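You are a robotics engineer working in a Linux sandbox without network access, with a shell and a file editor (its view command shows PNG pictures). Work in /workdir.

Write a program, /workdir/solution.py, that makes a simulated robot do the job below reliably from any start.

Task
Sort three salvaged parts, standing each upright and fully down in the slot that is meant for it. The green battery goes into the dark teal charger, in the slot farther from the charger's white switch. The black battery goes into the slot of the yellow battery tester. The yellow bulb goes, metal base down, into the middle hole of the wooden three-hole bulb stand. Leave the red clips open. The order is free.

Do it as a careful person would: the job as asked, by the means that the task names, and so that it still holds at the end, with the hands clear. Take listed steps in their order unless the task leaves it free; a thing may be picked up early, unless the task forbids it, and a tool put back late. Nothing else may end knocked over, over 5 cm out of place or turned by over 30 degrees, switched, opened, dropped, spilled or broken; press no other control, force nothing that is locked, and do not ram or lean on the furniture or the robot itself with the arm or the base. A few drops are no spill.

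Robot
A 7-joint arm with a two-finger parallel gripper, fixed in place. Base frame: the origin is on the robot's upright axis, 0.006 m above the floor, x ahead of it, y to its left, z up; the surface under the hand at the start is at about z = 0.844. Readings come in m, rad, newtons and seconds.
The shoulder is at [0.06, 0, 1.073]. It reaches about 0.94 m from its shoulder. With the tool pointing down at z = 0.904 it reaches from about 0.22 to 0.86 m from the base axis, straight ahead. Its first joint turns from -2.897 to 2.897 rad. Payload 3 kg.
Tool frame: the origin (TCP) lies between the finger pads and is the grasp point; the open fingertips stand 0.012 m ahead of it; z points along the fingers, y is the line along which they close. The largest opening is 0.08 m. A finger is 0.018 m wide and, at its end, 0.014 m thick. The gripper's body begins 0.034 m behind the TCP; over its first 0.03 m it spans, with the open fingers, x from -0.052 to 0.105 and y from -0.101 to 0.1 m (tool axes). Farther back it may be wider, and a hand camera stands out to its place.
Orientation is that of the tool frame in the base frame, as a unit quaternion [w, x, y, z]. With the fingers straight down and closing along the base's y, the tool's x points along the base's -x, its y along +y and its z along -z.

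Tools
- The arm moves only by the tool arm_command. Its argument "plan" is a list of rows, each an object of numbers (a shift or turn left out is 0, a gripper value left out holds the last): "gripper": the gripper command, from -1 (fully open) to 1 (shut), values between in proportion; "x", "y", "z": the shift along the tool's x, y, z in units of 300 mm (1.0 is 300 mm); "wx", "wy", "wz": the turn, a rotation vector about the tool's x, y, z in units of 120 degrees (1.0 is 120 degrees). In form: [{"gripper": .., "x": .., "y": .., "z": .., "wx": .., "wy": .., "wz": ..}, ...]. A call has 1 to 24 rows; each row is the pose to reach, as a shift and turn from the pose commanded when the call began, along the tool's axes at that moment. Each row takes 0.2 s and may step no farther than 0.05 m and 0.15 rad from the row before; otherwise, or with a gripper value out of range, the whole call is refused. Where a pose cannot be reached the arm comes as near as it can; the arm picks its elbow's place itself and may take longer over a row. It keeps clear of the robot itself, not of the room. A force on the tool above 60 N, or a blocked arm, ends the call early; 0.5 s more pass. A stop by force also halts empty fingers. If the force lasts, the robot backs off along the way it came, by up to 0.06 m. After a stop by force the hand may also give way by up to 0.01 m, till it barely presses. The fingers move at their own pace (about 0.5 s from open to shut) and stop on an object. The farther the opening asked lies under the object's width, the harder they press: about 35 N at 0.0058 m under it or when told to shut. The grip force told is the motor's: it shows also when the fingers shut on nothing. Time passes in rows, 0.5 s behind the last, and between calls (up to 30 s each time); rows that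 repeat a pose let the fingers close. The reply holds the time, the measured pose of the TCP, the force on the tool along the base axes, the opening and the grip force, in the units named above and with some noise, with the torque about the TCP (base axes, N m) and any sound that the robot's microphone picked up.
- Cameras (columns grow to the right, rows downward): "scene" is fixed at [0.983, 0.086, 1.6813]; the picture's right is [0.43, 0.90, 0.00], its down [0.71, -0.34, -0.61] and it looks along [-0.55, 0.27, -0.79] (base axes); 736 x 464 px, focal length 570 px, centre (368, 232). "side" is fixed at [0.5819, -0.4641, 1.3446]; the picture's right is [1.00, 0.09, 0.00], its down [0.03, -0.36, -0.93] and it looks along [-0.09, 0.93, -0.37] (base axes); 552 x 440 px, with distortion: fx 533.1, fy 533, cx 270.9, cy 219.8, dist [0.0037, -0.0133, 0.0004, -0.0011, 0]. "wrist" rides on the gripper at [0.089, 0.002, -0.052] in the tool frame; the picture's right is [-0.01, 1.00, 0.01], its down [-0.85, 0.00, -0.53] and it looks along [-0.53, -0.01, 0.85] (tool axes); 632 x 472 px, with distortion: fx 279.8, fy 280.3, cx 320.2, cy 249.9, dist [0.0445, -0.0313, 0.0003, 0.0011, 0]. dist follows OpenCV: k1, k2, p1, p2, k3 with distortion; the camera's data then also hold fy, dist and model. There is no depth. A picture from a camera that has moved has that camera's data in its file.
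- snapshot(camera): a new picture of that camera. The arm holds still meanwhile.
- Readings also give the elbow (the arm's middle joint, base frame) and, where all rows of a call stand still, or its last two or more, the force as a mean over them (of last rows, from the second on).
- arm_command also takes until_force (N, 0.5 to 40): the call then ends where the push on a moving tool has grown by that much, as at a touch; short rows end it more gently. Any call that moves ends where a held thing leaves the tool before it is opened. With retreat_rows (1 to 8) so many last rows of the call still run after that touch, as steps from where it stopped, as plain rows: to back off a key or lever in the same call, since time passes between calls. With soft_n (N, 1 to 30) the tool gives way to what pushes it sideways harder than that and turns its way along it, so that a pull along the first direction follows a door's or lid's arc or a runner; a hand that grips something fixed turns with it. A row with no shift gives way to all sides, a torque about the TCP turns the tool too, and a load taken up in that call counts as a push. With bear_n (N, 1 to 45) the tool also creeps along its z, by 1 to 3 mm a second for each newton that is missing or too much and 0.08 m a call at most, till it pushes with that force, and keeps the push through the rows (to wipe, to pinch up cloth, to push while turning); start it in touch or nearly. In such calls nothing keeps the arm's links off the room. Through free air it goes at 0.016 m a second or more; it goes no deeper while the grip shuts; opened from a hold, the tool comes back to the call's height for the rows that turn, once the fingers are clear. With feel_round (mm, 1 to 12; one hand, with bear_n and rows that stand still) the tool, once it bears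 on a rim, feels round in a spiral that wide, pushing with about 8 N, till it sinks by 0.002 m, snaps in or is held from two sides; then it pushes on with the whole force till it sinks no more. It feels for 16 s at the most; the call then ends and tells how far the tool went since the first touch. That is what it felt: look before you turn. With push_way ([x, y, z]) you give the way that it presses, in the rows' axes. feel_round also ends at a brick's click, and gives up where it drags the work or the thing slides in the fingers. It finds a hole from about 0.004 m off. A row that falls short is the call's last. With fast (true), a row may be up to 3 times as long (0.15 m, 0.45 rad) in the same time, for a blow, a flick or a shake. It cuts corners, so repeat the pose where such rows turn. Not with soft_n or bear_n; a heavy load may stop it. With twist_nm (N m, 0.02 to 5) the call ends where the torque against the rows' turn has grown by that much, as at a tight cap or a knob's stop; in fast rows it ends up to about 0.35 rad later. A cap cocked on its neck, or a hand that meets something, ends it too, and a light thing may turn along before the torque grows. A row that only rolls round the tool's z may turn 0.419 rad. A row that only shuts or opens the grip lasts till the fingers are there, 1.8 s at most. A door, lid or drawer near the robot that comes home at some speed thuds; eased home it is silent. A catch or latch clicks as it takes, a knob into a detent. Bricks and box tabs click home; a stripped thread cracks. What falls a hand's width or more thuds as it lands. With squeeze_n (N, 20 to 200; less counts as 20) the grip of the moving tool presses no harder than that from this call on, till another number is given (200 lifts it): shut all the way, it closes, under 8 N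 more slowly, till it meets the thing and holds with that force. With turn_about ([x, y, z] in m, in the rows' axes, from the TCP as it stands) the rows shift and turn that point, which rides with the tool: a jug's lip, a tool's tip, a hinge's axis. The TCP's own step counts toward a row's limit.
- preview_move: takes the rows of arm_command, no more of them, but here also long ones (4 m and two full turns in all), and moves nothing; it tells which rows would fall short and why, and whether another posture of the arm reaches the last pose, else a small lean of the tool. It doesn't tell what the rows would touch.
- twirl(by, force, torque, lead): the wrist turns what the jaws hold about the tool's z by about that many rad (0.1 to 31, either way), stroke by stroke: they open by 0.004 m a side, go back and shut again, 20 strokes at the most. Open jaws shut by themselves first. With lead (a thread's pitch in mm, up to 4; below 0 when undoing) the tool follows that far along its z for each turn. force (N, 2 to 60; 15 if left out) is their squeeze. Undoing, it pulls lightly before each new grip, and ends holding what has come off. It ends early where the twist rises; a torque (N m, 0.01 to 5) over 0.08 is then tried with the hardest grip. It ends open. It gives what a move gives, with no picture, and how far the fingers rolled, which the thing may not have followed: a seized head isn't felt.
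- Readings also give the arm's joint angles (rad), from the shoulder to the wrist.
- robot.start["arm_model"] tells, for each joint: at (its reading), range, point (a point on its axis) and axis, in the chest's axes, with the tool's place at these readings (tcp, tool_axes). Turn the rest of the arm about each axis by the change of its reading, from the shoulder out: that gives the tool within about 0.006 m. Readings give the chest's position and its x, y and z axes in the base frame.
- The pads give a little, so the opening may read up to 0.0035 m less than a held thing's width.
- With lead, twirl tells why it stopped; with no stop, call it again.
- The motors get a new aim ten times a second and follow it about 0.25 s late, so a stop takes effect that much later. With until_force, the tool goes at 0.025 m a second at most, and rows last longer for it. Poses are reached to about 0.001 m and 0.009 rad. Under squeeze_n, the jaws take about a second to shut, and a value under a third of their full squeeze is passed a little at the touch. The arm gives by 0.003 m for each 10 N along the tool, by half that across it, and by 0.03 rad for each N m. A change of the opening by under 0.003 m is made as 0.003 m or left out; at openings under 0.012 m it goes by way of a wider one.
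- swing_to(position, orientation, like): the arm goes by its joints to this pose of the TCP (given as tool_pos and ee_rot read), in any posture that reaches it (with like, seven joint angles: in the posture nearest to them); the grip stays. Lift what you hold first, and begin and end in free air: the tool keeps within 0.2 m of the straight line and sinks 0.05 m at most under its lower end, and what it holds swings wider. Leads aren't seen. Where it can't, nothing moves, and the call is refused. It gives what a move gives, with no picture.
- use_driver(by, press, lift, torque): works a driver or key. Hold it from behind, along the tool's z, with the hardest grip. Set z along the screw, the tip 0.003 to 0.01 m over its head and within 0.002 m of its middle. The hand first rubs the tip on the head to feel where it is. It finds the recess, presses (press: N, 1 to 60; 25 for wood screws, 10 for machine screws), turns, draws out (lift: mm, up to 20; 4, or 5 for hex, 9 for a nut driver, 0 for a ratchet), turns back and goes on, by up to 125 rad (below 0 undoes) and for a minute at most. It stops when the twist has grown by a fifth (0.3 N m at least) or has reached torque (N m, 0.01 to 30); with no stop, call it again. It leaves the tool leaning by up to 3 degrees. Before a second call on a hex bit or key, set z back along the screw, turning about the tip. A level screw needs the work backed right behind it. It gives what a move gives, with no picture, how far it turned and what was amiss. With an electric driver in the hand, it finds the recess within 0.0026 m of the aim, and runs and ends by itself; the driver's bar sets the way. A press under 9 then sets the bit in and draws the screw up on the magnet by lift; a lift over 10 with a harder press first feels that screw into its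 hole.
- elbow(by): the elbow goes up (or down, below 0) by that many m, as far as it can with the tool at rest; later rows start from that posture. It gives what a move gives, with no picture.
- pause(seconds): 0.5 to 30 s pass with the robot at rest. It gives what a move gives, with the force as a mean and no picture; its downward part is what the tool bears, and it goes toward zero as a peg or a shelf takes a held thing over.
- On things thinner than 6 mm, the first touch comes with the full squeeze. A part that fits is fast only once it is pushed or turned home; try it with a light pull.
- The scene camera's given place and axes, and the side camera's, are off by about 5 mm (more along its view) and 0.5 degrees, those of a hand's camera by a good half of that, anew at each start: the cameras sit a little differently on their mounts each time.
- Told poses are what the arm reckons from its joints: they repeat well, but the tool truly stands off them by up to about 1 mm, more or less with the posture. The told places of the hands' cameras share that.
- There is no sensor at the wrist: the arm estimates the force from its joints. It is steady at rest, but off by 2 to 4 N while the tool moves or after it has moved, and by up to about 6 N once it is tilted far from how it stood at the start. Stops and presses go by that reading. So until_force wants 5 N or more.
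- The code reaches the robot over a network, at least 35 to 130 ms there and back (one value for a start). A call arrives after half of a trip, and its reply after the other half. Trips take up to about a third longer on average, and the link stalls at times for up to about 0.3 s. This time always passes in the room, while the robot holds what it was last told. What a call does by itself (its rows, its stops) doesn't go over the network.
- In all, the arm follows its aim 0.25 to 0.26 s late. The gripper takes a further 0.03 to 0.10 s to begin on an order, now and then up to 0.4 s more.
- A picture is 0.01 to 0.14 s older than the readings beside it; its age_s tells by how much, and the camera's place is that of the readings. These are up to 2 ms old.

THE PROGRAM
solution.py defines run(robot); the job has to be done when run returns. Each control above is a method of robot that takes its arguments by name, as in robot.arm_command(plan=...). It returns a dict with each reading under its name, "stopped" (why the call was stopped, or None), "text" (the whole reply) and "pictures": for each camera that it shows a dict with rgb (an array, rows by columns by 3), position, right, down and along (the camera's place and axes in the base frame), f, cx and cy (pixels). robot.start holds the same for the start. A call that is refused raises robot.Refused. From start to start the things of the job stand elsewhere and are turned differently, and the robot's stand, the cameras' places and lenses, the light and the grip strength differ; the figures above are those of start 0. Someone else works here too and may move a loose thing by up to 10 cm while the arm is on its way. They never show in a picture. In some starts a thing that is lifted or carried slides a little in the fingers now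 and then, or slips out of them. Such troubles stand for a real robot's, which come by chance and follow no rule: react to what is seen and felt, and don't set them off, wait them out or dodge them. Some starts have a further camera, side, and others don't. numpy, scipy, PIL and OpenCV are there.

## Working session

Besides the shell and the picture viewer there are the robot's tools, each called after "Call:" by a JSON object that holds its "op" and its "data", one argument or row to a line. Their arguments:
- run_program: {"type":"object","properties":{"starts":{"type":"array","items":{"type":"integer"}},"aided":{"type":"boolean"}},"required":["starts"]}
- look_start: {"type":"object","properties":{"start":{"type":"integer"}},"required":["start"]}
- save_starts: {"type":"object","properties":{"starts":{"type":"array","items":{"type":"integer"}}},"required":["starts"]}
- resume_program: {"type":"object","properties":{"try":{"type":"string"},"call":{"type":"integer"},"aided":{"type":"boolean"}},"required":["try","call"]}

Start 0 reads:
time_s: 0.0
tool_pos: [0.3308, 0.4106, 1.1548]
ee_rot: [0.0, -0.001, 1.0, 0.001]
wrist_force: [0.0, 0.0, 0.0]
moment: [0.0, 0.0, 0.0]
gripper_width: 0.08
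gripper_force: 0.0
joint angles: [0.955, -0.216, 0.03, 2.093, 0.007, 1.264, 0.981]
elbow: [0.0651, 0.012, 1.399]
chest position: [0.0001, 0.0001, 1.0731]
chest axes: [[1.0, 0.0001, 0.0], [-0.0001, 1.0, 0.0], [0.0, 0.0, 1.0]]
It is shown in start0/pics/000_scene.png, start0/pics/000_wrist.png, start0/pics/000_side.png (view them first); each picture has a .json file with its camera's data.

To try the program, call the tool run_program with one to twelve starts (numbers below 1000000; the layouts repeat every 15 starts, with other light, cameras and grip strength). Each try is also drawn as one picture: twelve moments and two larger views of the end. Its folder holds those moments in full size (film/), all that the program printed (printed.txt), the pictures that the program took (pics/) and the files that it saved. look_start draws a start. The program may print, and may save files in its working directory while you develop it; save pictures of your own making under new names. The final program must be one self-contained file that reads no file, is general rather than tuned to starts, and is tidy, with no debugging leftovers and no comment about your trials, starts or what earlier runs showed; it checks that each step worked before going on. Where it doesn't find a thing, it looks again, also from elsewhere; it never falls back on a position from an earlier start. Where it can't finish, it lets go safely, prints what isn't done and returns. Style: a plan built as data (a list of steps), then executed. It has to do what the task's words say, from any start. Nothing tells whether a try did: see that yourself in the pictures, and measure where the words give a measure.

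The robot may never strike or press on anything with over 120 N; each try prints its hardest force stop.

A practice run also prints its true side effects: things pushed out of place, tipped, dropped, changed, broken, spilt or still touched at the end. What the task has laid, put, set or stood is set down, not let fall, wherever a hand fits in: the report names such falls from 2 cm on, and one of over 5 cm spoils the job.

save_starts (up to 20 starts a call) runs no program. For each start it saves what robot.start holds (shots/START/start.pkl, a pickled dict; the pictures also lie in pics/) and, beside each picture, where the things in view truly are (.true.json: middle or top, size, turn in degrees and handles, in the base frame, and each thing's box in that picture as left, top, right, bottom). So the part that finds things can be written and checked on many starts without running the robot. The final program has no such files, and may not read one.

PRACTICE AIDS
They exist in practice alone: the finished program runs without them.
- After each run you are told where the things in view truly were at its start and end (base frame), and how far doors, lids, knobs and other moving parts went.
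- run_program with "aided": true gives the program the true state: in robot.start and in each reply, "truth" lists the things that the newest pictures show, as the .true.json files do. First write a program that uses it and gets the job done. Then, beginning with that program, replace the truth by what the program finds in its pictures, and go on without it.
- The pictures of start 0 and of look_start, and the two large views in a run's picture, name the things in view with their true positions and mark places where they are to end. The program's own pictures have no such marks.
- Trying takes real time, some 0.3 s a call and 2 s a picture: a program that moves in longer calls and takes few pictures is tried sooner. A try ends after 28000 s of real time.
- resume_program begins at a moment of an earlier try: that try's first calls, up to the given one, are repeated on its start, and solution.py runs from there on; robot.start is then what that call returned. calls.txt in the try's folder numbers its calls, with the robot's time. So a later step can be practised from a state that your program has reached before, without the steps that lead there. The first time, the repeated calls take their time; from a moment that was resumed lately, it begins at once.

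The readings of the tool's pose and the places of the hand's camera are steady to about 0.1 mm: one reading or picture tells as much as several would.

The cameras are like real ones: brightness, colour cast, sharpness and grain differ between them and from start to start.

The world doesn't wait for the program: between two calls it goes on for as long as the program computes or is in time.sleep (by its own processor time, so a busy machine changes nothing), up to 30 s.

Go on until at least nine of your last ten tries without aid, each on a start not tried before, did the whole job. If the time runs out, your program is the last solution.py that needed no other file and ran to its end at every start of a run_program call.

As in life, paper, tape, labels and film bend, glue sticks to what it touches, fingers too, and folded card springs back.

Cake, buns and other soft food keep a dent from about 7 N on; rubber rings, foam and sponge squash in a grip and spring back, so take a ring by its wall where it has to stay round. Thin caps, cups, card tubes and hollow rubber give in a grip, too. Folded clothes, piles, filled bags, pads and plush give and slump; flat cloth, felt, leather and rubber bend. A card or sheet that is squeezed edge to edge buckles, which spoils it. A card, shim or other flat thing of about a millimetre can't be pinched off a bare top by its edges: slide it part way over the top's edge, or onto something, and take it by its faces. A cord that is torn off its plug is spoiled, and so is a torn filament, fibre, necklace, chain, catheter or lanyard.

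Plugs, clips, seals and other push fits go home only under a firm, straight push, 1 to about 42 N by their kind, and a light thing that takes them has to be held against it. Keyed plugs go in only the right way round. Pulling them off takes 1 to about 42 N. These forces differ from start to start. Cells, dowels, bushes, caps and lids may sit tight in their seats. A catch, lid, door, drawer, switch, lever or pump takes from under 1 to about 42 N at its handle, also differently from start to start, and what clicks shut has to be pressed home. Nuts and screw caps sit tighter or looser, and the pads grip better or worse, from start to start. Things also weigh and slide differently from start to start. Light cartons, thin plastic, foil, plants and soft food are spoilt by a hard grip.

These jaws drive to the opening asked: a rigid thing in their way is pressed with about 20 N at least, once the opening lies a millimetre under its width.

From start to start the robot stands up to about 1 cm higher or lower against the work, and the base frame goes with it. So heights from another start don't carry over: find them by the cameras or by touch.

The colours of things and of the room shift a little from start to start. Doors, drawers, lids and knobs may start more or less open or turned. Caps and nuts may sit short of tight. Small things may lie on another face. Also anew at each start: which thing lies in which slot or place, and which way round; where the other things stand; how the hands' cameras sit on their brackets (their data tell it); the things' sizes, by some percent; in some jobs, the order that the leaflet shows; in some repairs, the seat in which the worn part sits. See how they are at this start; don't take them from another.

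```bash
cd /workdir; ls -laR . | head -50; cat start0/pics/*.json; nproc; free -g; python3 -c "import cv2, scipy, numpy; print(cv2.__version__, scipy.__version__, numpy.__version__)"; pip list 2>/dev/null
```

```text
.:
total 16
drwxr-xr-x  4 agent agent 4096 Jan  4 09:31 .
drwxr-xr-x 22 root  root  4096 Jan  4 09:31 ..
drwxr-xr-x  2 agent agent 4096 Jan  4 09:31 pics
drwxr-xr-x  3 agent agent 4096 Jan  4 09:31 start0

./pics:
total 8
drwxr-xr-x 2 agent agent 4096 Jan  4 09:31 .
drwxr-xr-x 4 agent agent 4096 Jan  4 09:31 ..

./start0:
total 12
drwxr-xr-x 3 agent agent 4096 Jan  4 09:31 .
drwxr-xr-x 4 agent agent 4096 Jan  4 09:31 ..
drwxr-xr-x 2 agent agent 4096 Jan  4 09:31 pics

./start0/pics:
total 1468
drwxr-xr-x 2 agent agent   4096 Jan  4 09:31 .
drwxr-xr-x 3 agent agent   4096 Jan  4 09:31 ..
-rw-r--r-- 1 agent agent    194 Jan  1  1970 000_scene.json
-rw-r--r-- 1 agent agent 587720 Jan  1  1970 000_scene.png
-rw-r--r-- 1 agent agent    277 Jan  1  1970 000_side.json
-rw-r--r-- 1 agent agent 420352 Jan  1  1970 000_side.png
-rw-r--r-- 1 agent agent    275 Jan  1  1970 000_wrist.json
-rw-r--r-- 1 agent agent 469741 Jan  1  1970 000_wrist.png
{"position": [0.983, 0.086, 1.6813], "right": [0.435, 0.9004, 0.0], "down": [0.7119, -0.3439, -0.6124], "along": [-0.5514, 0.2664, -0.7906], "f": 570.1, "cx": 368.0, "cy": 232.0, "age_s": 0.102}{"position": [0.5819, -0.4641, 1.3446], "right": [0.9955, 0.0945, 0.0], "down": [0.0346, -0.3649, -0.9304], "along": [-0.0879, 0.9262, -0.3666], "f": 533.1, "cx": 270.9, "cy": 219.8, "fy": 533.0, "dist": [0.0037, -0.0133, 0.0004, -0.0011, 0], "model": "radial", "age_s": 0.077}{"position": [0.2417, 0.4139, 1.2067], "right": [0.0049, 1.0, -0.0036], "down": [0.8474, -0.0022, 0.5309], "along": [0.5309, -0.0057, -0.8474], "f": 279.8, "cx": 320.2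, "cy": 249.9, "fy": 280.3, "dist": [0.0445, -0.0313, 0.0003, 0.0011, 0], "model": "radial", "age_s": 0.032}2
               total        used        free      shared  buff/cache   available
Mem:               3           0           3           0           0           3
Swap:              0           0           0
4.12.0 1.16.1 2.3.5
```

View /workdir/start0/pics/000_scene.png

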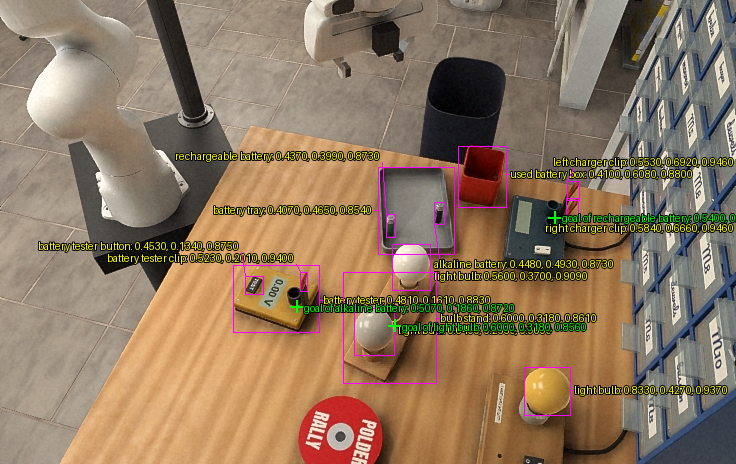

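View /workdir/start0/pics/000_wrist.png

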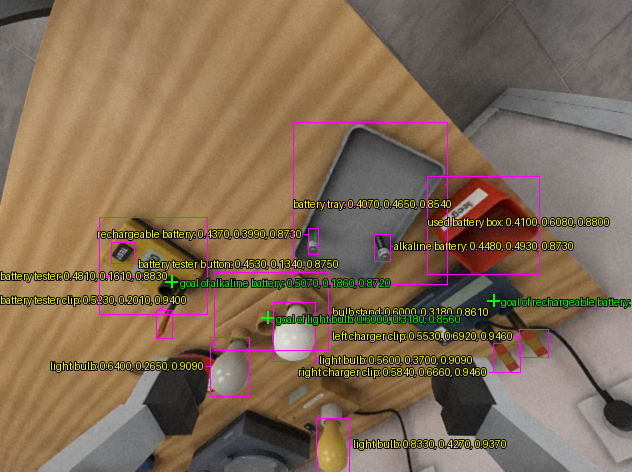

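View /workdir/start0/pics/000_side.png

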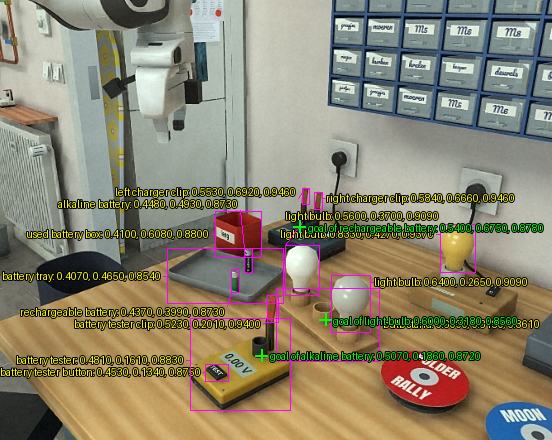

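Call:
{"op": "save_starts", "data": {
  "starts": [0,1,2,3,4,5,6,7,8,9,10,11,12,13,14,15,16,17,18,19]
}}

```text
shots/0: start.pkl, pics/000_scene.true.json, pics/000_wrist.true.json, pics/000_side.true.json
shots/1: start.pkl, pics/000_scene.true.json, pics/000_wrist.true.json, pics/000_side.true.json
shots/2: start.pkl, pics/000_scene.true.json, pics/000_wrist.true.json, pics/000_side.true.json
shots/3: start.pkl, pics/000_scene.true.json, pics/000_wrist.true.json, pics/000_side.true.json
shots/4: start.pkl, pics/000_scene.true.json, pics/000_wrist.true.json, pics/000_side.true.json
shots/5: start.pkl, pics/000_scene.true.json, pics/000_wrist.true.json, pics/000_side.true.json
shots/6: start.pkl, pics/000_scene.true.json, pics/000_wrist.true.json, pics/000_side.true.json
shots/7: start.pkl, pics/000_scene.true.json, pics/000_wrist.true.json, pics/000_side.true.json
shots/8: start.pkl, pics/000_scene.true.json, pics/000_wrist.true.json, pics/000_side.true.json
shots/9: start.pkl, pics/000_scene.true.json, pics/000_wrist.true.json, pics/000_side.true.json
shots/10: start.pkl, pics/000_scene.true.json, pics/000_wrist.true.json, pics/000_side.true.json
shots/11: start.pkl, pics/000_scene.true.json, pics/000_wrist.true.json, pics/000_side.true.json
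shots/12: start.pkl, pics/000_scene.true.json, pics/000_wrist.true.json, pics/000_side.true.json
shots/13: start.pkl, pics/000_scene.true.json, pics/000_wrist.true.json, pics/000_side.true.json
shots/14: start.pkl, pics/000_scene.true.json, pics/000_wrist.true.json, pics/000_side.true.json
shots/15: start.pkl, pics/000_scene.true.json, pics/000_wrist.true.json, pics/000_side.true.json
shots/16: start.pkl, pics/000_scene.true.json, pics/000_wrist.true.json, pics/000_side.true.json
shots/17: start.pkl, pics/000_scene.true.json, pics/000_wrist.true.json, pics/000_side.true.json
shots/18: start.pkl, pics/000_scene.true.json, pics/000_wrist.true.json, pics/000_side.true.json
shots/19: start.pkl, pics/000_scene.true.json, pics/000_wrist.true.json, pics/000_side.true.json
```

```bash
cd /workdir; ls shots/0 shots/0/pics; cat shots/0/pics/000_scene.true.json; python3 -c "
import pickle
d=pickle.load(open('shots/0/start.pkl','rb'))
for k,v in d.items():
    if k=='pictures':
        for c,p in v.items(): print(c,{a:(b if a!='rgb' else b.shape) for a,b in p.items()})
    else: print(k,repr(v))
"
```

```text
shots/0:
pics
start.pkl

shots/0/pics:
000_scene.json
000_scene.png
000_scene.true.json
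000_side.json
000_side.png
000_side.true.json
000_wrist.json
000_wrist.png
000_wrist.true.json
{"time_s": 0.0, "things": [{"name": "rechargeable battery", "centre": [0.437, 0.399, 0.873], "size": [0.014, 0.013, 0.05], "yaw": -157.0, "tilt": 0, "foot_top_z": [0.848, 0.899], "box": [386, 214, 395, 237]}, {"name": "left charger slot", "top": [0.54, 0.675, 0.878], "size": [0.018, 0.018], "yaw": -40.0}, {"name": "alkaline battery", "centre": [0.448, 0.493, 0.873], "size": [0.014, 0.013, 0.05], "yaw": -30.0, "tilt": 0, "foot_top_z": [0.848, 0.899], "box": [434, 202, 444, 224]}, {"name": "battery tester slot", "top": [0.507, 0.186, 0.872], "size": [0.018, 0.018], "yaw": -46.0}, {"name": "light bulb", "centre": [0.833, 0.427, 0.937], "size": [0.06, 0.06, 0.106], "yaw": -40.0, "tilt": 0, "foot_top_z": [0.884, 0.99], "box": [524, 367, 570, 415]}, {"name": "middle bulb stand hole", "top": [0.6, 0.318, 0.856], "size": [0.03, 0.03], "yaw": -53.0}, {"name": "battery tray", "centre": [0.407, 0.465, 0.854], "size": [0.2, 0.13, 0.02], "yaw": -24.0, "tilt": 0, "foot_top_z": [0.844, 0.864], "box": [378, 167, 454, 254]}, {"name": "light bulb", "centre": [0.56, 0.37, 0.909], "size": [0.06, 0.06, 0.106], "yaw": -53.0, "tilt": 0, "foot_top_z": [0.856, 0.962], "box": [392, 244, 430, 290]}, {"name": "used battery box", "centre": [0.41, 0.608, 0.88], "size": [0.086, 0.073, 0.072], "yaw": -40.0, "tilt": 0, "foot_top_z": [0.844, 0.917], "box": [458, 146, 506, 207]}, {"name": "battery tester clip", "centre": [0.523, 0.201, 0.94], "handles": [[0.525, 0.203, 0.955]], "moves": "turns", "axis": [-0.69, 0.72, 0.0], "pivot": [0.521, 0.199, 0.925], "now": 100.0, "shut_open": [0.0, 100.0], "box": [300, 272, 307, 291]}, {"name": "battery tester button", "centre": [0.453, 0.134, 0.875], "handles": [[0.453, 0.134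, 0.878]], "moves": "slides", "axis": [0.0, 0.0, -1.0], "now": -0.0, "shut_open": [0.0, 0.003], "box": [245, 276, 263, 294]}, {"name": "light bulb", "centre": [0.64, 0.265, 0.909], "size": [0.06, 0.06, 0.106], "yaw": -53.0, "tilt": 0, "foot_top_z": [0.856, 0.962], "box": [354, 308, 394, 355]}, {"name": "left charger clip", "centre": [0.553, 0.692, 0.946], "handles": [[0.556, 0.694, 0.961]], "moves": "turns", "axis": [-0.76, 0.65, 0.0], "pivot": [0.551, 0.689, 0.931], "now": 100.0, "shut_open": [0.0, 100.0], "box": [567, 181, 579, 200]}, {"name": "battery tester", "centre": [0.481, 0.161, 0.883], "size": [0.085, 0.12, 0.078], "yaw": -46.0, "tilt": 0, "foot_top_z": [0.844, 0.922], "box": [233, 265, 319, 332]}, {"name": "right charger clip", "centre": [0.584, 0.666, 0.946], "handles": [[0.586, 0.668, 0.961]], "moves": "turns", "axis": [-0.76, 0.65, 0.0], "pivot": [0.582, 0.664, 0.931], "now": 100.0, "shut_open": [0.0, 100.0], "box": [566, 198, 578, 217]}, {"name": "bulb stand", "centre": [0.6, 0.318, 0.861], "size": [0.2, 0.075, 0.034], "yaw": -53.0, "tilt": 0, "foot_top_z": [0.844, 0.878], "box": [343, 272, 436, 383]}]}stopped None
text 'time_s: 0.0\ntool_pos: [0.3308, 0.4106, 1.1548]\nee_rot: [0.0, -0.001, 1.0, 0.001]\nwrist_force: [0.0, 0.0, 0.0]\nmoment: [0.0, 0.0, 0.0]\ngripper_width: 0.08\ngripper_force: 0.0\njoint angles: [0.955, -0.216, 0.03, 2.093, 0.007, 1.264, 0.981]\nelbow: [0.0651, 0.012, 1.399]\nchest position: [0.0001, 0.0001, 1.0731]\nchest axes: [[1.0, 0.0001, 0.0], [-0.0001, 1.0, 0.0], [0.0, 0.0, 1.0]]'
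time_s 0.0
tool_pos [0.3308, 0.4106, 1.1548]
ee_rot [0.0, -0.001, 1.0, 0.001]
wrist_force [0.0, 0.0, 0.0]
moment [0.0, 0.0, 0.0]
gripper_width 0.08
gripper_force 0.0
joint angles [0.955, -0.216, 0.03, 2.093, 0.007, 1.264, 0.981]
elbow [0.0651, 0.012, 1.399]
chest position [0.0001, 0.0001, 1.0731]
chest axes [[1.0, 0.0001, 0.0], [-0.0001, 1.0, 0.0], [0.0, 0.0, 1.0]]
scene {'position': array([0.983 , 0.086 , 1.6813]), 'right': array([0.435 , 0.9004, 0.    ]), 'down': array([ 0.7119, -0.3439, -0.6124]), 'along': array([-0.5514,  0.2664, -0.7906]), 'f': 570.1, 'cx': 368.0, 'cy': 232.0, 'age_s': 0.102, 'rgb': (464, 736, 3)}
wrist {'position': array([0.2417, 0.4139, 1.2067]), 'right': array([ 0.0049,  1.    , -0.0036]), 'down': array([ 0.8474, -0.0022,  0.5309]), 'along': array([ 0.5309, -0.0057, -0.8474]), 'f': 279.8, 'cx': 320.2, 'cy': 249.9, 'fy': 280.3, 'dist': array([ 0.0445, -0.0313,  0.0003,  0.0011,  0.    ]), 'model': 'radial', 'age_s': 0.032, 'rgb': (472, 632, 3)}
side {'position': array([ 0.5819, -0.4641,  1.3446]), 'right': array([0.9955, 0.0945, 0.    ]), 'down': array([ 0.0346, -0.3649, -0.9304]), 'along': array([-0.0879,  0.9262, -0.3666]), 'f': 533.1, 'cx': 270.9, 'cy': 219.8, 'fy': 533.0, 'dist': array([ 0.0037, -0.0133,  0.0004, -0.0011,  0.    ]), 'model': 'radial', 'age_s': 0.077, 'rgb': (440, 552, 3)}
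arm_model {'at': [0.9547, -0.21607, 0.03019, 2.09352, 0.00768, 1.26344, 0.9807], 'range': [[-2.86234, 2.86234], [-1.72788, 1.72788], [-2.86234, 2.86234], [0.10472, 3.03687], [-2.86234, 2.86234], [-0.57596, 3.12414], [-3.64774, 2.07694]], 'point': [[0.06, 0.0, 0.0], [0.06, 0.0, 0.0], [0.0209, -0.0553, 0.3087], [0.0654, 0.0119, 0.3263], [0.282, 0.3374, 0.289], [0.282, 0.3374, 0.289], [0.3308, 0.4107, 0.1821]], 'axis': [[0.0, 0.0, 1.0], [-0.8162, 0.5778, 0.0], [-0.1239, -0.175, 0.9767], [-0.8328, 0.5535, -0.0065], [0.5293, 0.7929, -0.3019], [-0.8315, 0.5555, 0.0009], [-0.0004, 0.0011, -1.0]], 'slides': [False, False, False, False, False, False, False], 'tcp': [0.3308, 0.4108, 0.0821], 'tool_axes': [[-1.0, -0.0011, 0.0004], [-0.0011, 1.0, 0.0011], [-0.0004, 0.0011, -1.0]]}
```

```bash
cd /workdir; mkdir -p dev; cat > dev/mont.py <<'E'
import sys, cv2, numpy as np
def mont(ims, cols, out, scale=1.0):
    h=max(i.shape[0] for i in ims); w=max(i.shape[1] for i in ims)
    rows=(len(ims)+cols-1)//cols
    M=np.zeros((rows*h,cols*w,3),np.uint8)
    for k,i in enumerate(ims):
        M[(k//cols)*h:(k//cols)*h+i.shape[0],(k%cols)*w:(k%cols)*w+i.shape[1]]=i
    if scale!=1: M=cv2.resize(M,None,fx=scale,fy=scale,interpolation=cv2.INTER_AREA if scale<1 else cv2.INTER_CUBIC)
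    cv2.imwrite(out,M)
if __name__=='__main__':
    mont([cv2.imread(f) for f in sys.argv[4:]],int(sys.argv[2]),sys.argv[1],float(sys.argv[3]))
E
python3 dev/mont.py dev/m1.png 2 1 shots/{0,1,2,3,4,5}/pics/000_scene.png
python3 dev/mont.py dev/m2.png 2 1 shots/{6,7,8,9,10,11}/pics/000_scene.png
python3 dev/mont.py dev/m3.png 2 1 shots/{12,13,14,15,16,17}/pics/000_scene.png
```

```text
(no output)
```

View /workdir/dev/m1.png

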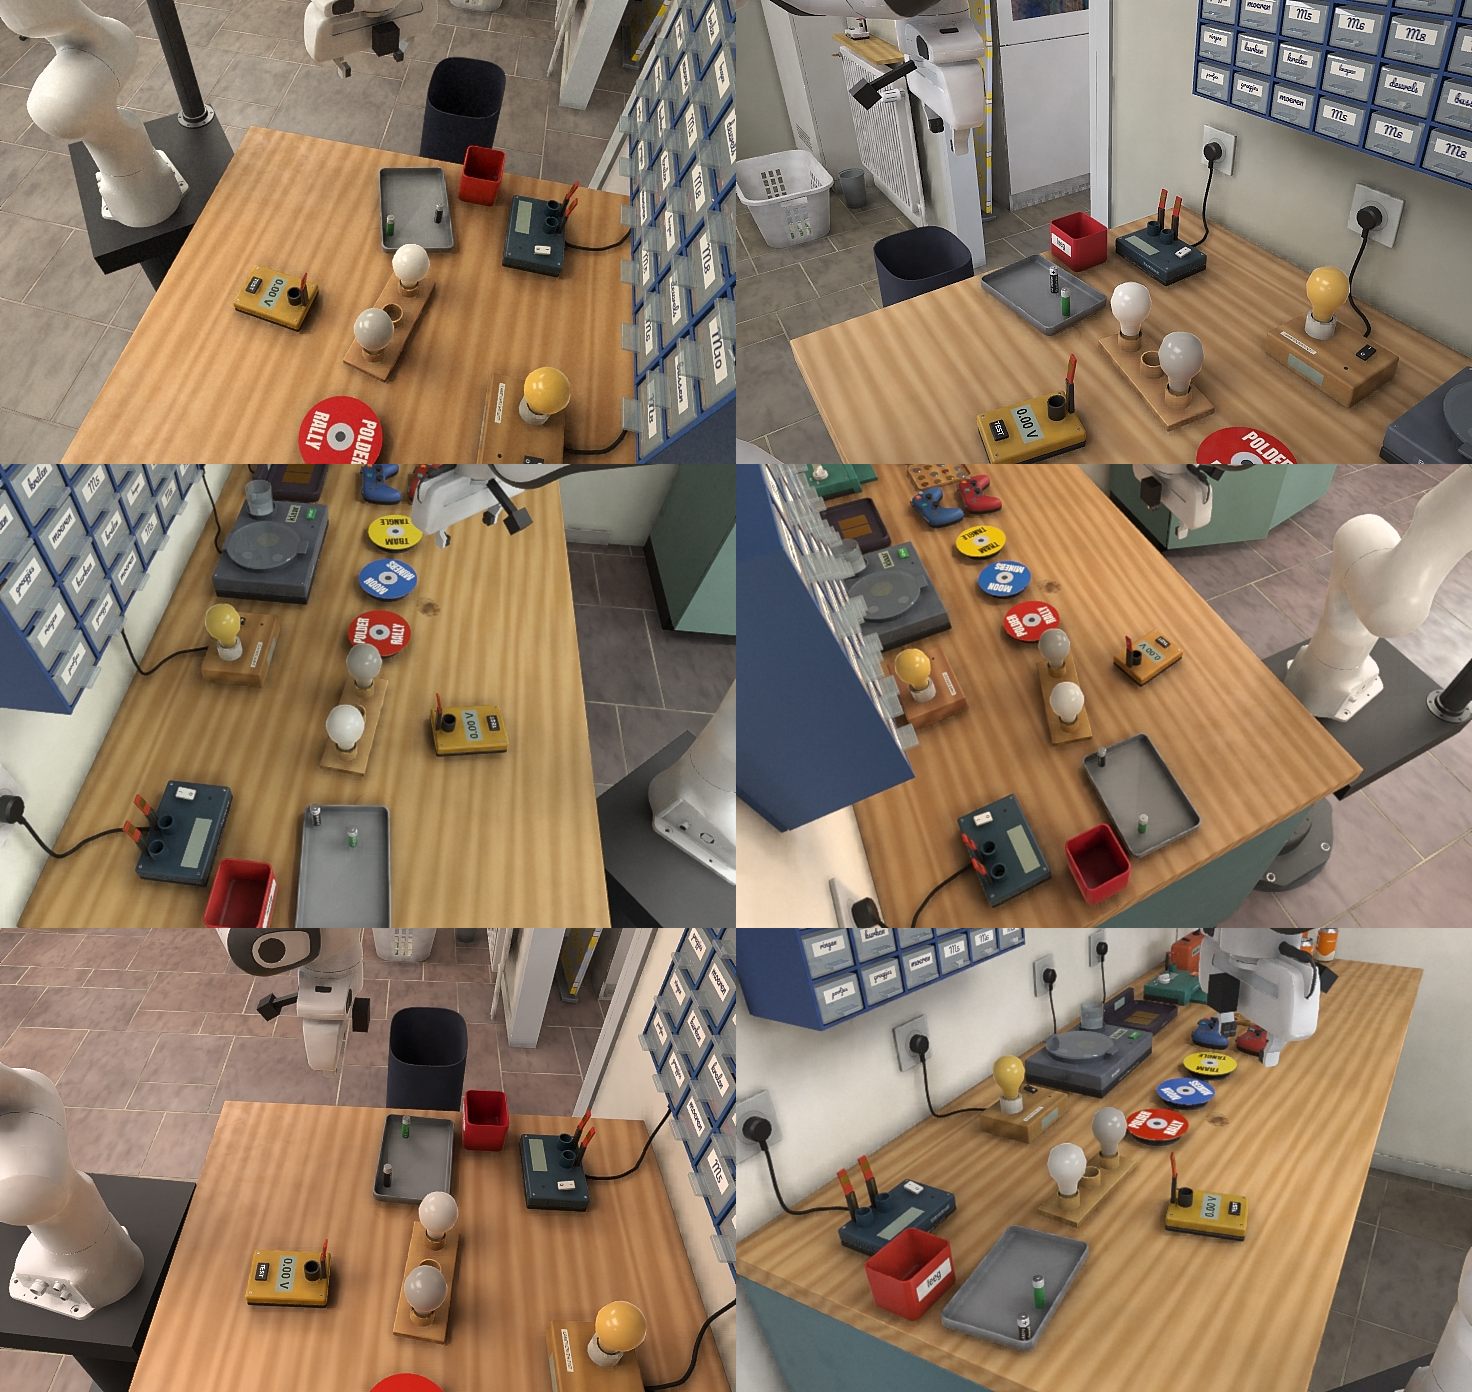

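View /workdir/dev/m2.png

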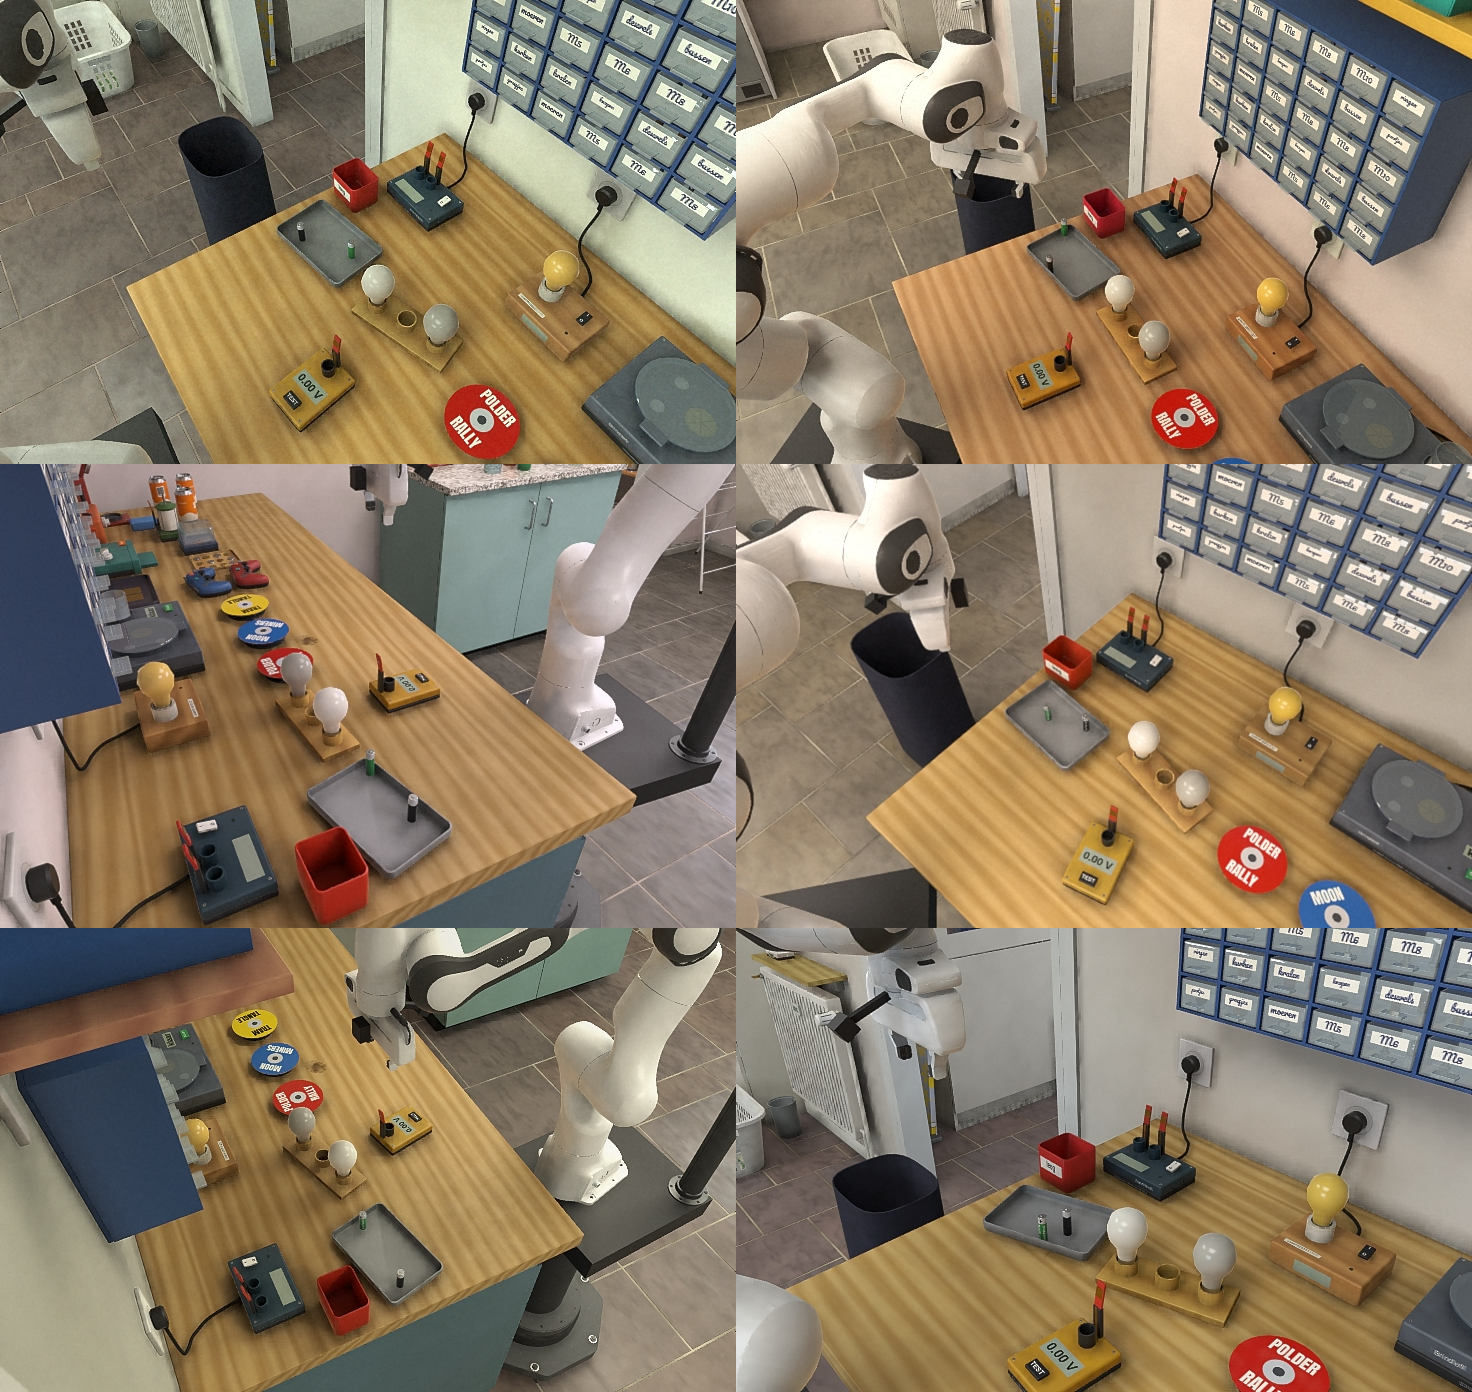

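View /workdir/dev/m3.png

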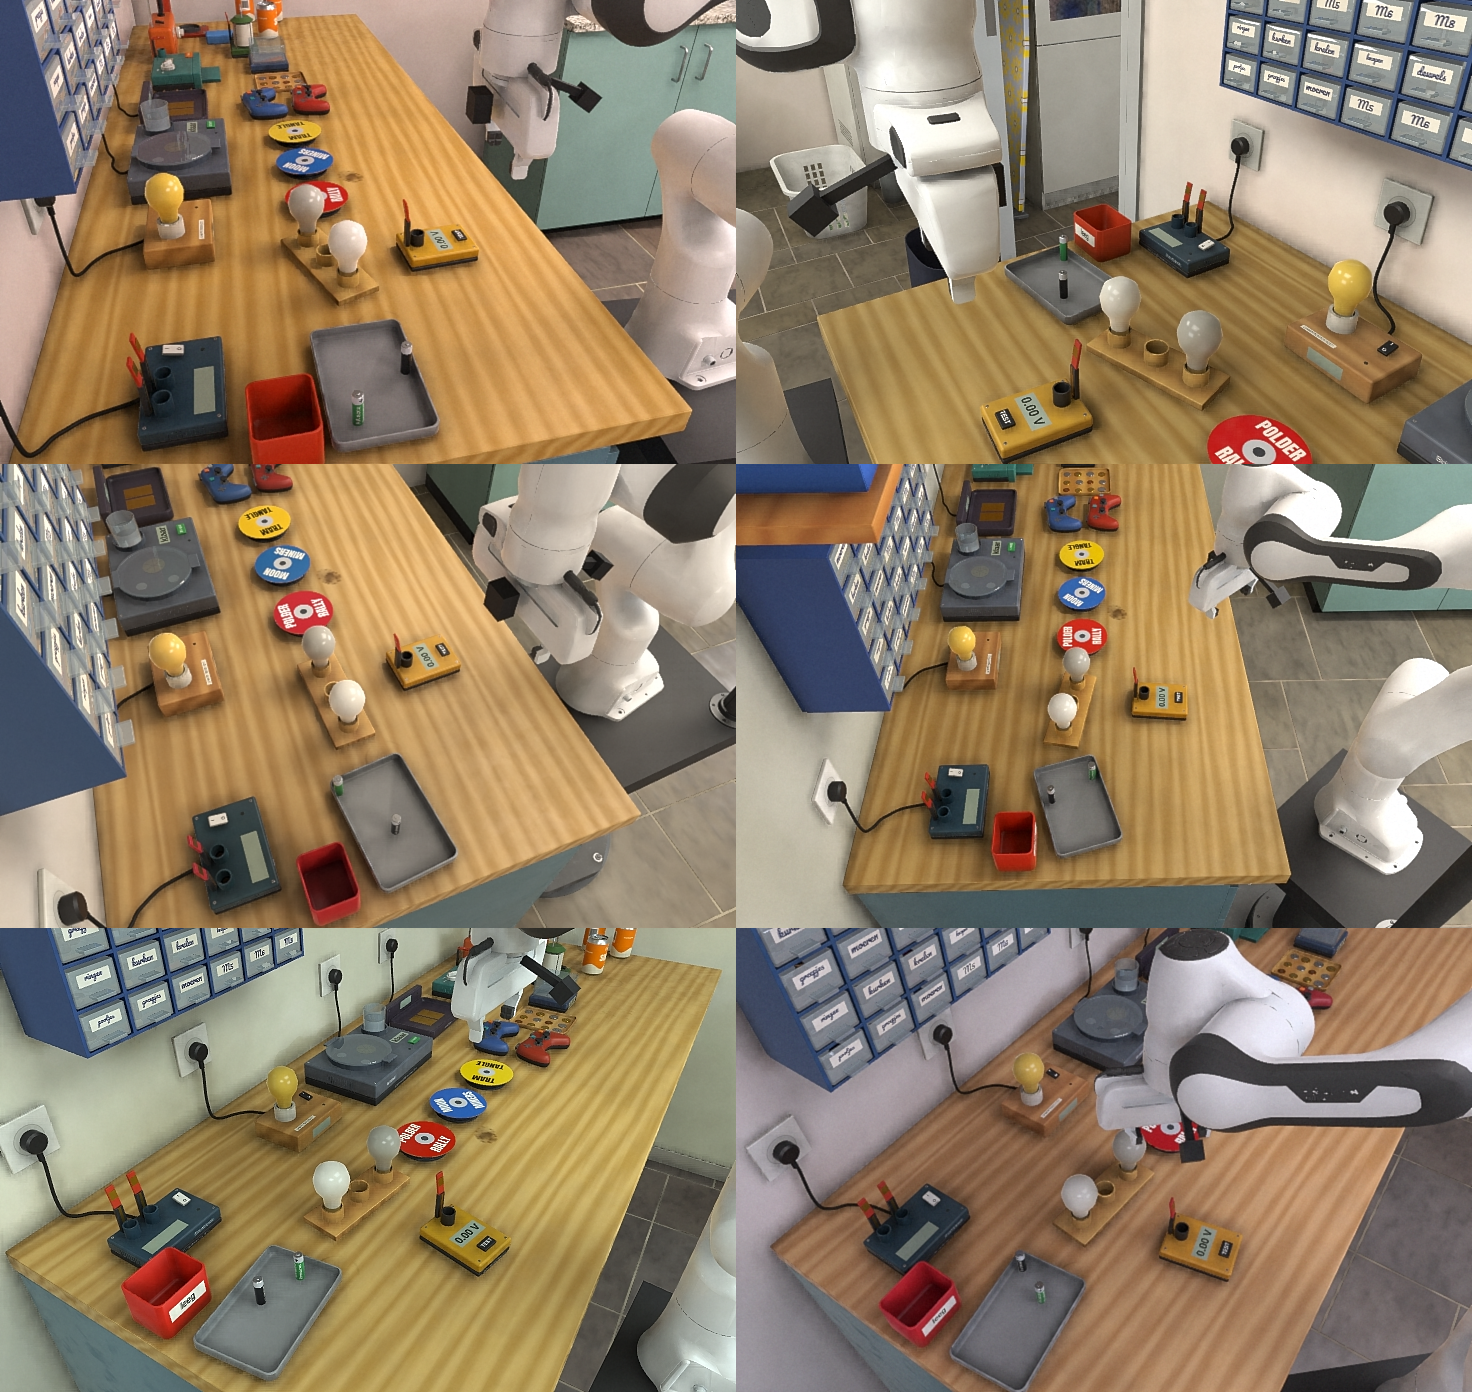

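```bash
cd /workdir; cat > dev/tab.py <<'E'
import pickle, json, glob, sys, numpy as np
def truth(s):
    T={}
    for f in glob.glob(f'/workdir/shots/{s}/pics/*.true.json'):
        for t in json.load(open(f))['things']:
            n=t['name']
            if n=='light bulb':
                n=n+'%.3f'%t['centre'][0]
            T[n]=t
    return T
if __name__=='__main__':
  for s in range(20):
    d=pickle.load(open(f'shots/{s}/start.pkl','rb'))
    T=truth(s)
    print('==',s,'tool',d['tool_pos'],d['ee_rot'],list(d['pictures']), 'wf',d['pictures']['wrist']['f'],d['pictures']['wrist']['rgb'].shape)
    o=[]
    for n,t in sorted(T.items()):
        if 'clip' in n or 'button' in n or 'box' in n: continue
        p=t.get('centre',t.get('top'))
        if s<3 or n in('left charger slot','battery tester slot','middle bulb stand hole') or (n.startswith('light') and p[2]>T['bulb stand']['centre'][2]+.06):
            o.append('  %s %s r=%.3f %s yaw %s'%(n,p,np.hypot(p[0]-.06,p[1]),t.get('size'),t.get('yaw')))
    print('\n'.join(o))
E
python3 dev/tab.py
```

```text
== 0 tool [0.3308, 0.4106, 1.1548] [0.0, -0.001, 1.0, 0.001] ['scene', 'wrist', 'side'] wf 279.8 (472, 632, 3)
  alkaline battery [0.448, 0.493, 0.873] r=0.627 [0.014, 0.013, 0.05] yaw -30.0
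  battery tester [0.481, 0.161, 0.883] r=0.451 [0.085, 0.12, 0.078] yaw -46.0
  battery tester slot [0.507, 0.186, 0.872] r=0.484 [0.018, 0.018] yaw -46.0
  battery tray [0.407, 0.465, 0.854] r=0.580 [0.2, 0.13, 0.02] yaw -24.0
  bulb stand [0.6, 0.318, 0.861] r=0.627 [0.2, 0.075, 0.034] yaw -53.0
  left charger slot [0.54, 0.675, 0.878] r=0.828 [0.018, 0.018] yaw -40.0
  light bulb0.560 [0.56, 0.37, 0.909] r=0.622 [0.06, 0.06, 0.106] yaw -53.0
  light bulb0.640 [0.64, 0.265, 0.909] r=0.638 [0.06, 0.06, 0.106] yaw -53.0
  light bulb0.833 [0.833, 0.427, 0.937] r=0.883 [0.06, 0.06, 0.106] yaw -40.0
  middle bulb stand hole [0.6, 0.318, 0.856] r=0.627 [0.03, 0.03] yaw -53.0
  rechargeable battery [0.437, 0.399, 0.873] r=0.549 [0.014, 0.013, 0.05] yaw -157.0
== 1 tool [0.4199, 0.3219, 1.1961] [0.0, 0.0, 1.0, 0.0] ['scene', 'wrist', 'side'] wf 262.4 (472, 632, 3)
  alkaline battery [0.589, 0.37, 0.887] r=0.646 [0.014, 0.013, 0.05] yaw -31.0
  battery tester [0.413, 0.09, 0.896] r=0.364 [0.085, 0.12, 0.078] yaw -98.0
  battery tester slot [0.448, 0.086, 0.885] r=0.397 [0.018, 0.018] yaw -98.0
  battery tray [0.565, 0.371, 0.867] r=0.627 [0.2, 0.13, 0.02] yaw -78.0
  bulb stand [0.612, 0.107, 0.874] r=0.562 [0.2, 0.075, 0.034] yaw -94.0
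  left charger slot [0.822, 0.41, 0.891] r=0.865 [0.018, 0.018] yaw -85.0
  light bulb0.608 [0.608, 0.041, 0.922] r=0.550 [0.06, 0.06, 0.106] yaw -94.0
  light bulb0.616 [0.616, 0.172, 0.922] r=0.582 [0.06, 0.06, 0.106] yaw -94.0
  light bulb0.857 [0.857, 0.027, 0.95] r=0.797 [0.06, 0.06, 0.106] yaw -85.0
  middle bulb stand hole [0.612, 0.107, 0.869] r=0.562 [0.03, 0.03] yaw -94.0
  rechargeable battery [0.575, 0.301, 0.887] r=0.597 [0.014, 0.013, 0.05] yaw -164.0
== 2 tool [0.5148, 0.1974, 1.1405] [0.0, 0.0, 1.0, 0.0] ['scene', 'wrist', 'side'] wf 245.7 (472, 632, 3)
  alkaline battery [0.359, 0.588, 0.883] r=0.660 [0.014, 0.013, 0.05] yaw -137.0
  battery tester [0.351, 0.29, 0.893] r=0.411 [0.085, 0.12, 0.078] yaw -31.0
  battery tester slot [0.369, 0.321, 0.882] r=0.446 [0.018, 0.018] yaw -31.0
  bulb stand [0.479, 0.433, 0.871] r=0.603 [0.2, 0.075, 0.034] yaw -48.0
  disc rest [0.73, 0.18, 0.865] r=0.694 [0.097, 0.097, 0.021] yaw -42.0
  game disc [0.73, 0.18, 0.876] r=0.694 [0.12, 0.12, 0.001] yaw 8.0
  left charger slot [0.432, 0.803, 0.888] r=0.885 [0.018, 0.018] yaw -42.0
  light bulb0.434 [0.434, 0.482, 0.919] r=0.610 [0.06, 0.06, 0.106] yaw -48.0
  light bulb0.523 [0.523, 0.384, 0.919] r=0.602 [0.06, 0.06, 0.106] yaw -48.0
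  light bulb0.717 [0.717, 0.544, 0.947] r=0.853 [0.06, 0.06, 0.106] yaw -42.0
  middle bulb stand hole [0.479, 0.433, 0.865] r=0.603 [0.03, 0.03] yaw -48.0
  rechargeable battery [0.298, 0.562, 0.883] r=0.610 [0.014, 0.013, 0.05] yaw -74.0
== 3 tool [0.3153, -0.2824, 1.0991] [0.0, 0.0, 1.0, 0.0] ['scene', 'wrist', 'side'] wf 249.8 (472, 632, 3)
  battery tester slot [0.437, -0.167, 0.876] r=0.412 [0.018, 0.018] yaw -77.0
  left charger slot [0.832, 0.107, 0.882] r=0.779 [0.018, 0.018] yaw -90.0
  light bulb0.831 [0.831, -0.278, 0.941] r=0.820 [0.06, 0.06, 0.106] yaw -90.0
  middle bulb stand hole [0.599, -0.167, 0.859] r=0.564 [0.03, 0.03] yaw -106.0
== 4 tool [0.4582, 0.2171, 1.1] [0.0, 0.0, 1.0, 0.0] ['scene', 'wrist', 'side'] wf 184.7 (472, 632, 3)
  battery tester slot [0.454, -0.045, 0.878] r=0.397 [0.018, 0.018] yaw -86.0
  left charger slot [0.85, 0.258, 0.884] r=0.831 [0.018, 0.018] yaw -87.0
  light bulb0.867 [0.867, -0.126, 0.943] r=0.817 [0.06, 0.06, 0.106] yaw -87.0
  middle bulb stand hole [0.628, -0.019, 0.861] r=0.568 [0.03, 0.03] yaw -95.0
== 5 tool [0.1997, -0.3385, 1.1767] [0.0, 0.0, 1.0, 0.001] ['scene', 'wrist', 'side'] wf 240.4 (472, 632, 3)
  battery tester slot [0.226, -0.413, 0.884] r=0.445 [0.018, 0.018] yaw -124.0
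  left charger slot [0.689, -0.529, 0.89] r=0.822 [0.018, 0.018] yaw -137.0
  light bulb0.405 [0.405, -0.79, 0.949] r=0.862 [0.06, 0.06, 0.106] yaw -137.0
  middle bulb stand hole [0.337, -0.539, 0.868] r=0.606 [0.03, 0.03] yaw -140.0
== 6 tool [0.265, 0.4089, 1.1968] [0.0, 0.0, 1.0, 0.0] ['scene', 'wrist', 'side'] wf 249.8 (472, 632, 3)Traceback (most recent call last):
  File "/workdir/dev/tab.py", line 20, in <module>
    if s<3 or n in('left charger slot','battery tester slot','middle bulb stand hole') or (n.startswith('light') and p[2]>T['bulb stand']['centre'][2]+.06):
                                                                                                                          ~^^^^^^^^^^^^^^
KeyError: 'bulb stand'
```

```bash
cd /workdir; python3 dev/mont.py dev/m1.png 3 0.8 shots/{0,1,2,3,4,5,6,7,8}/pics/000_wrist.png
```

```text
(no output)
```

View /workdir/dev/m1.png

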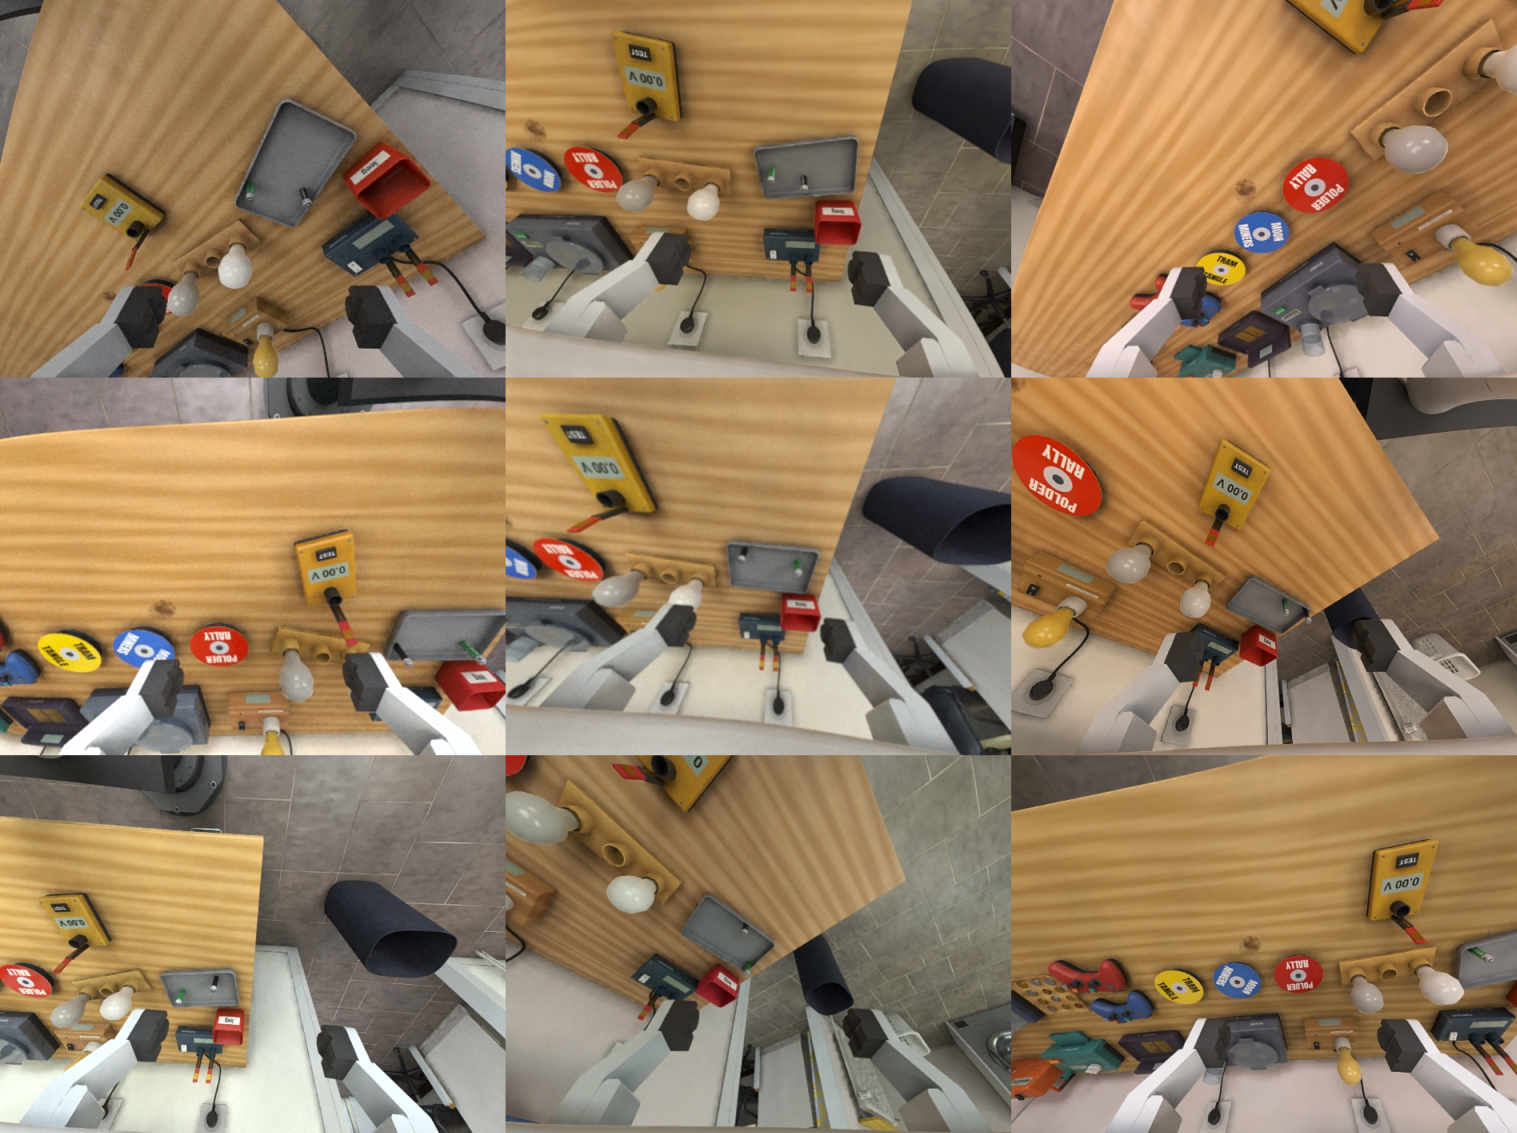

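Call:
{"op": "save_starts", "data": {
  "starts": [20,21,22,23,24,25,26,27,28,29,30,31,32,33,34,35,36,37,38,39]
}}

```text
shots/20: start.pkl, pics/000_scene.true.json, pics/000_wrist.true.json, pics/000_side.true.json
shots/21: start.pkl, pics/000_scene.true.json, pics/000_wrist.true.json, pics/000_side.true.json
shots/22: start.pkl, pics/000_scene.true.json, pics/000_wrist.true.json, pics/000_side.true.json
shots/23: start.pkl, pics/000_scene.true.json, pics/000_wrist.true.json, pics/000_side.true.json
shots/24: start.pkl, pics/000_scene.true.json, pics/000_wrist.true.json, pics/000_side.true.json
shots/25: start.pkl, pics/000_scene.true.json, pics/000_wrist.true.json, pics/000_side.true.json
shots/26: start.pkl, pics/000_scene.true.json, pics/000_wrist.true.json, pics/000_side.true.json
shots/27: start.pkl, pics/000_scene.true.json, pics/000_wrist.true.json, pics/000_side.true.json
shots/28: start.pkl, pics/000_scene.true.json, pics/000_wrist.true.json, pics/000_side.true.json
shots/29: start.pkl, pics/000_scene.true.json, pics/000_wrist.true.json, pics/000_side.true.json
shots/30: start.pkl, pics/000_scene.true.json, pics/000_wrist.true.json, pics/000_side.true.json
shots/31: start.pkl, pics/000_scene.true.json, pics/000_wrist.true.json, pics/000_side.true.json
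shots/32: start.pkl, pics/000_scene.true.json, pics/000_wrist.true.json, pics/000_side.true.json
shots/33: start.pkl, pics/000_scene.true.json, pics/000_wrist.true.json, pics/000_side.true.json
shots/34: start.pkl, pics/000_scene.true.json, pics/000_wrist.true.json, pics/000_side.true.json
shots/35: start.pkl, pics/000_scene.true.json, pics/000_wrist.true.json, pics/000_side.true.json
shots/36: start.pkl, pics/000_scene.true.json, pics/000_wrist.true.json, pics/000_side.true.json
shots/37: start.pkl, pics/000_scene.true.json, pics/000_wrist.true.json, pics/000_side.true.json
shots/38: start.pkl, pics/000_scene.true.json, pics/000_wrist.true.json, pics/000_side.true.json
shots/39: start.pkl, pics/000_scene.true.json, pics/000_wrist.true.json, pics/000_side.true.json
```

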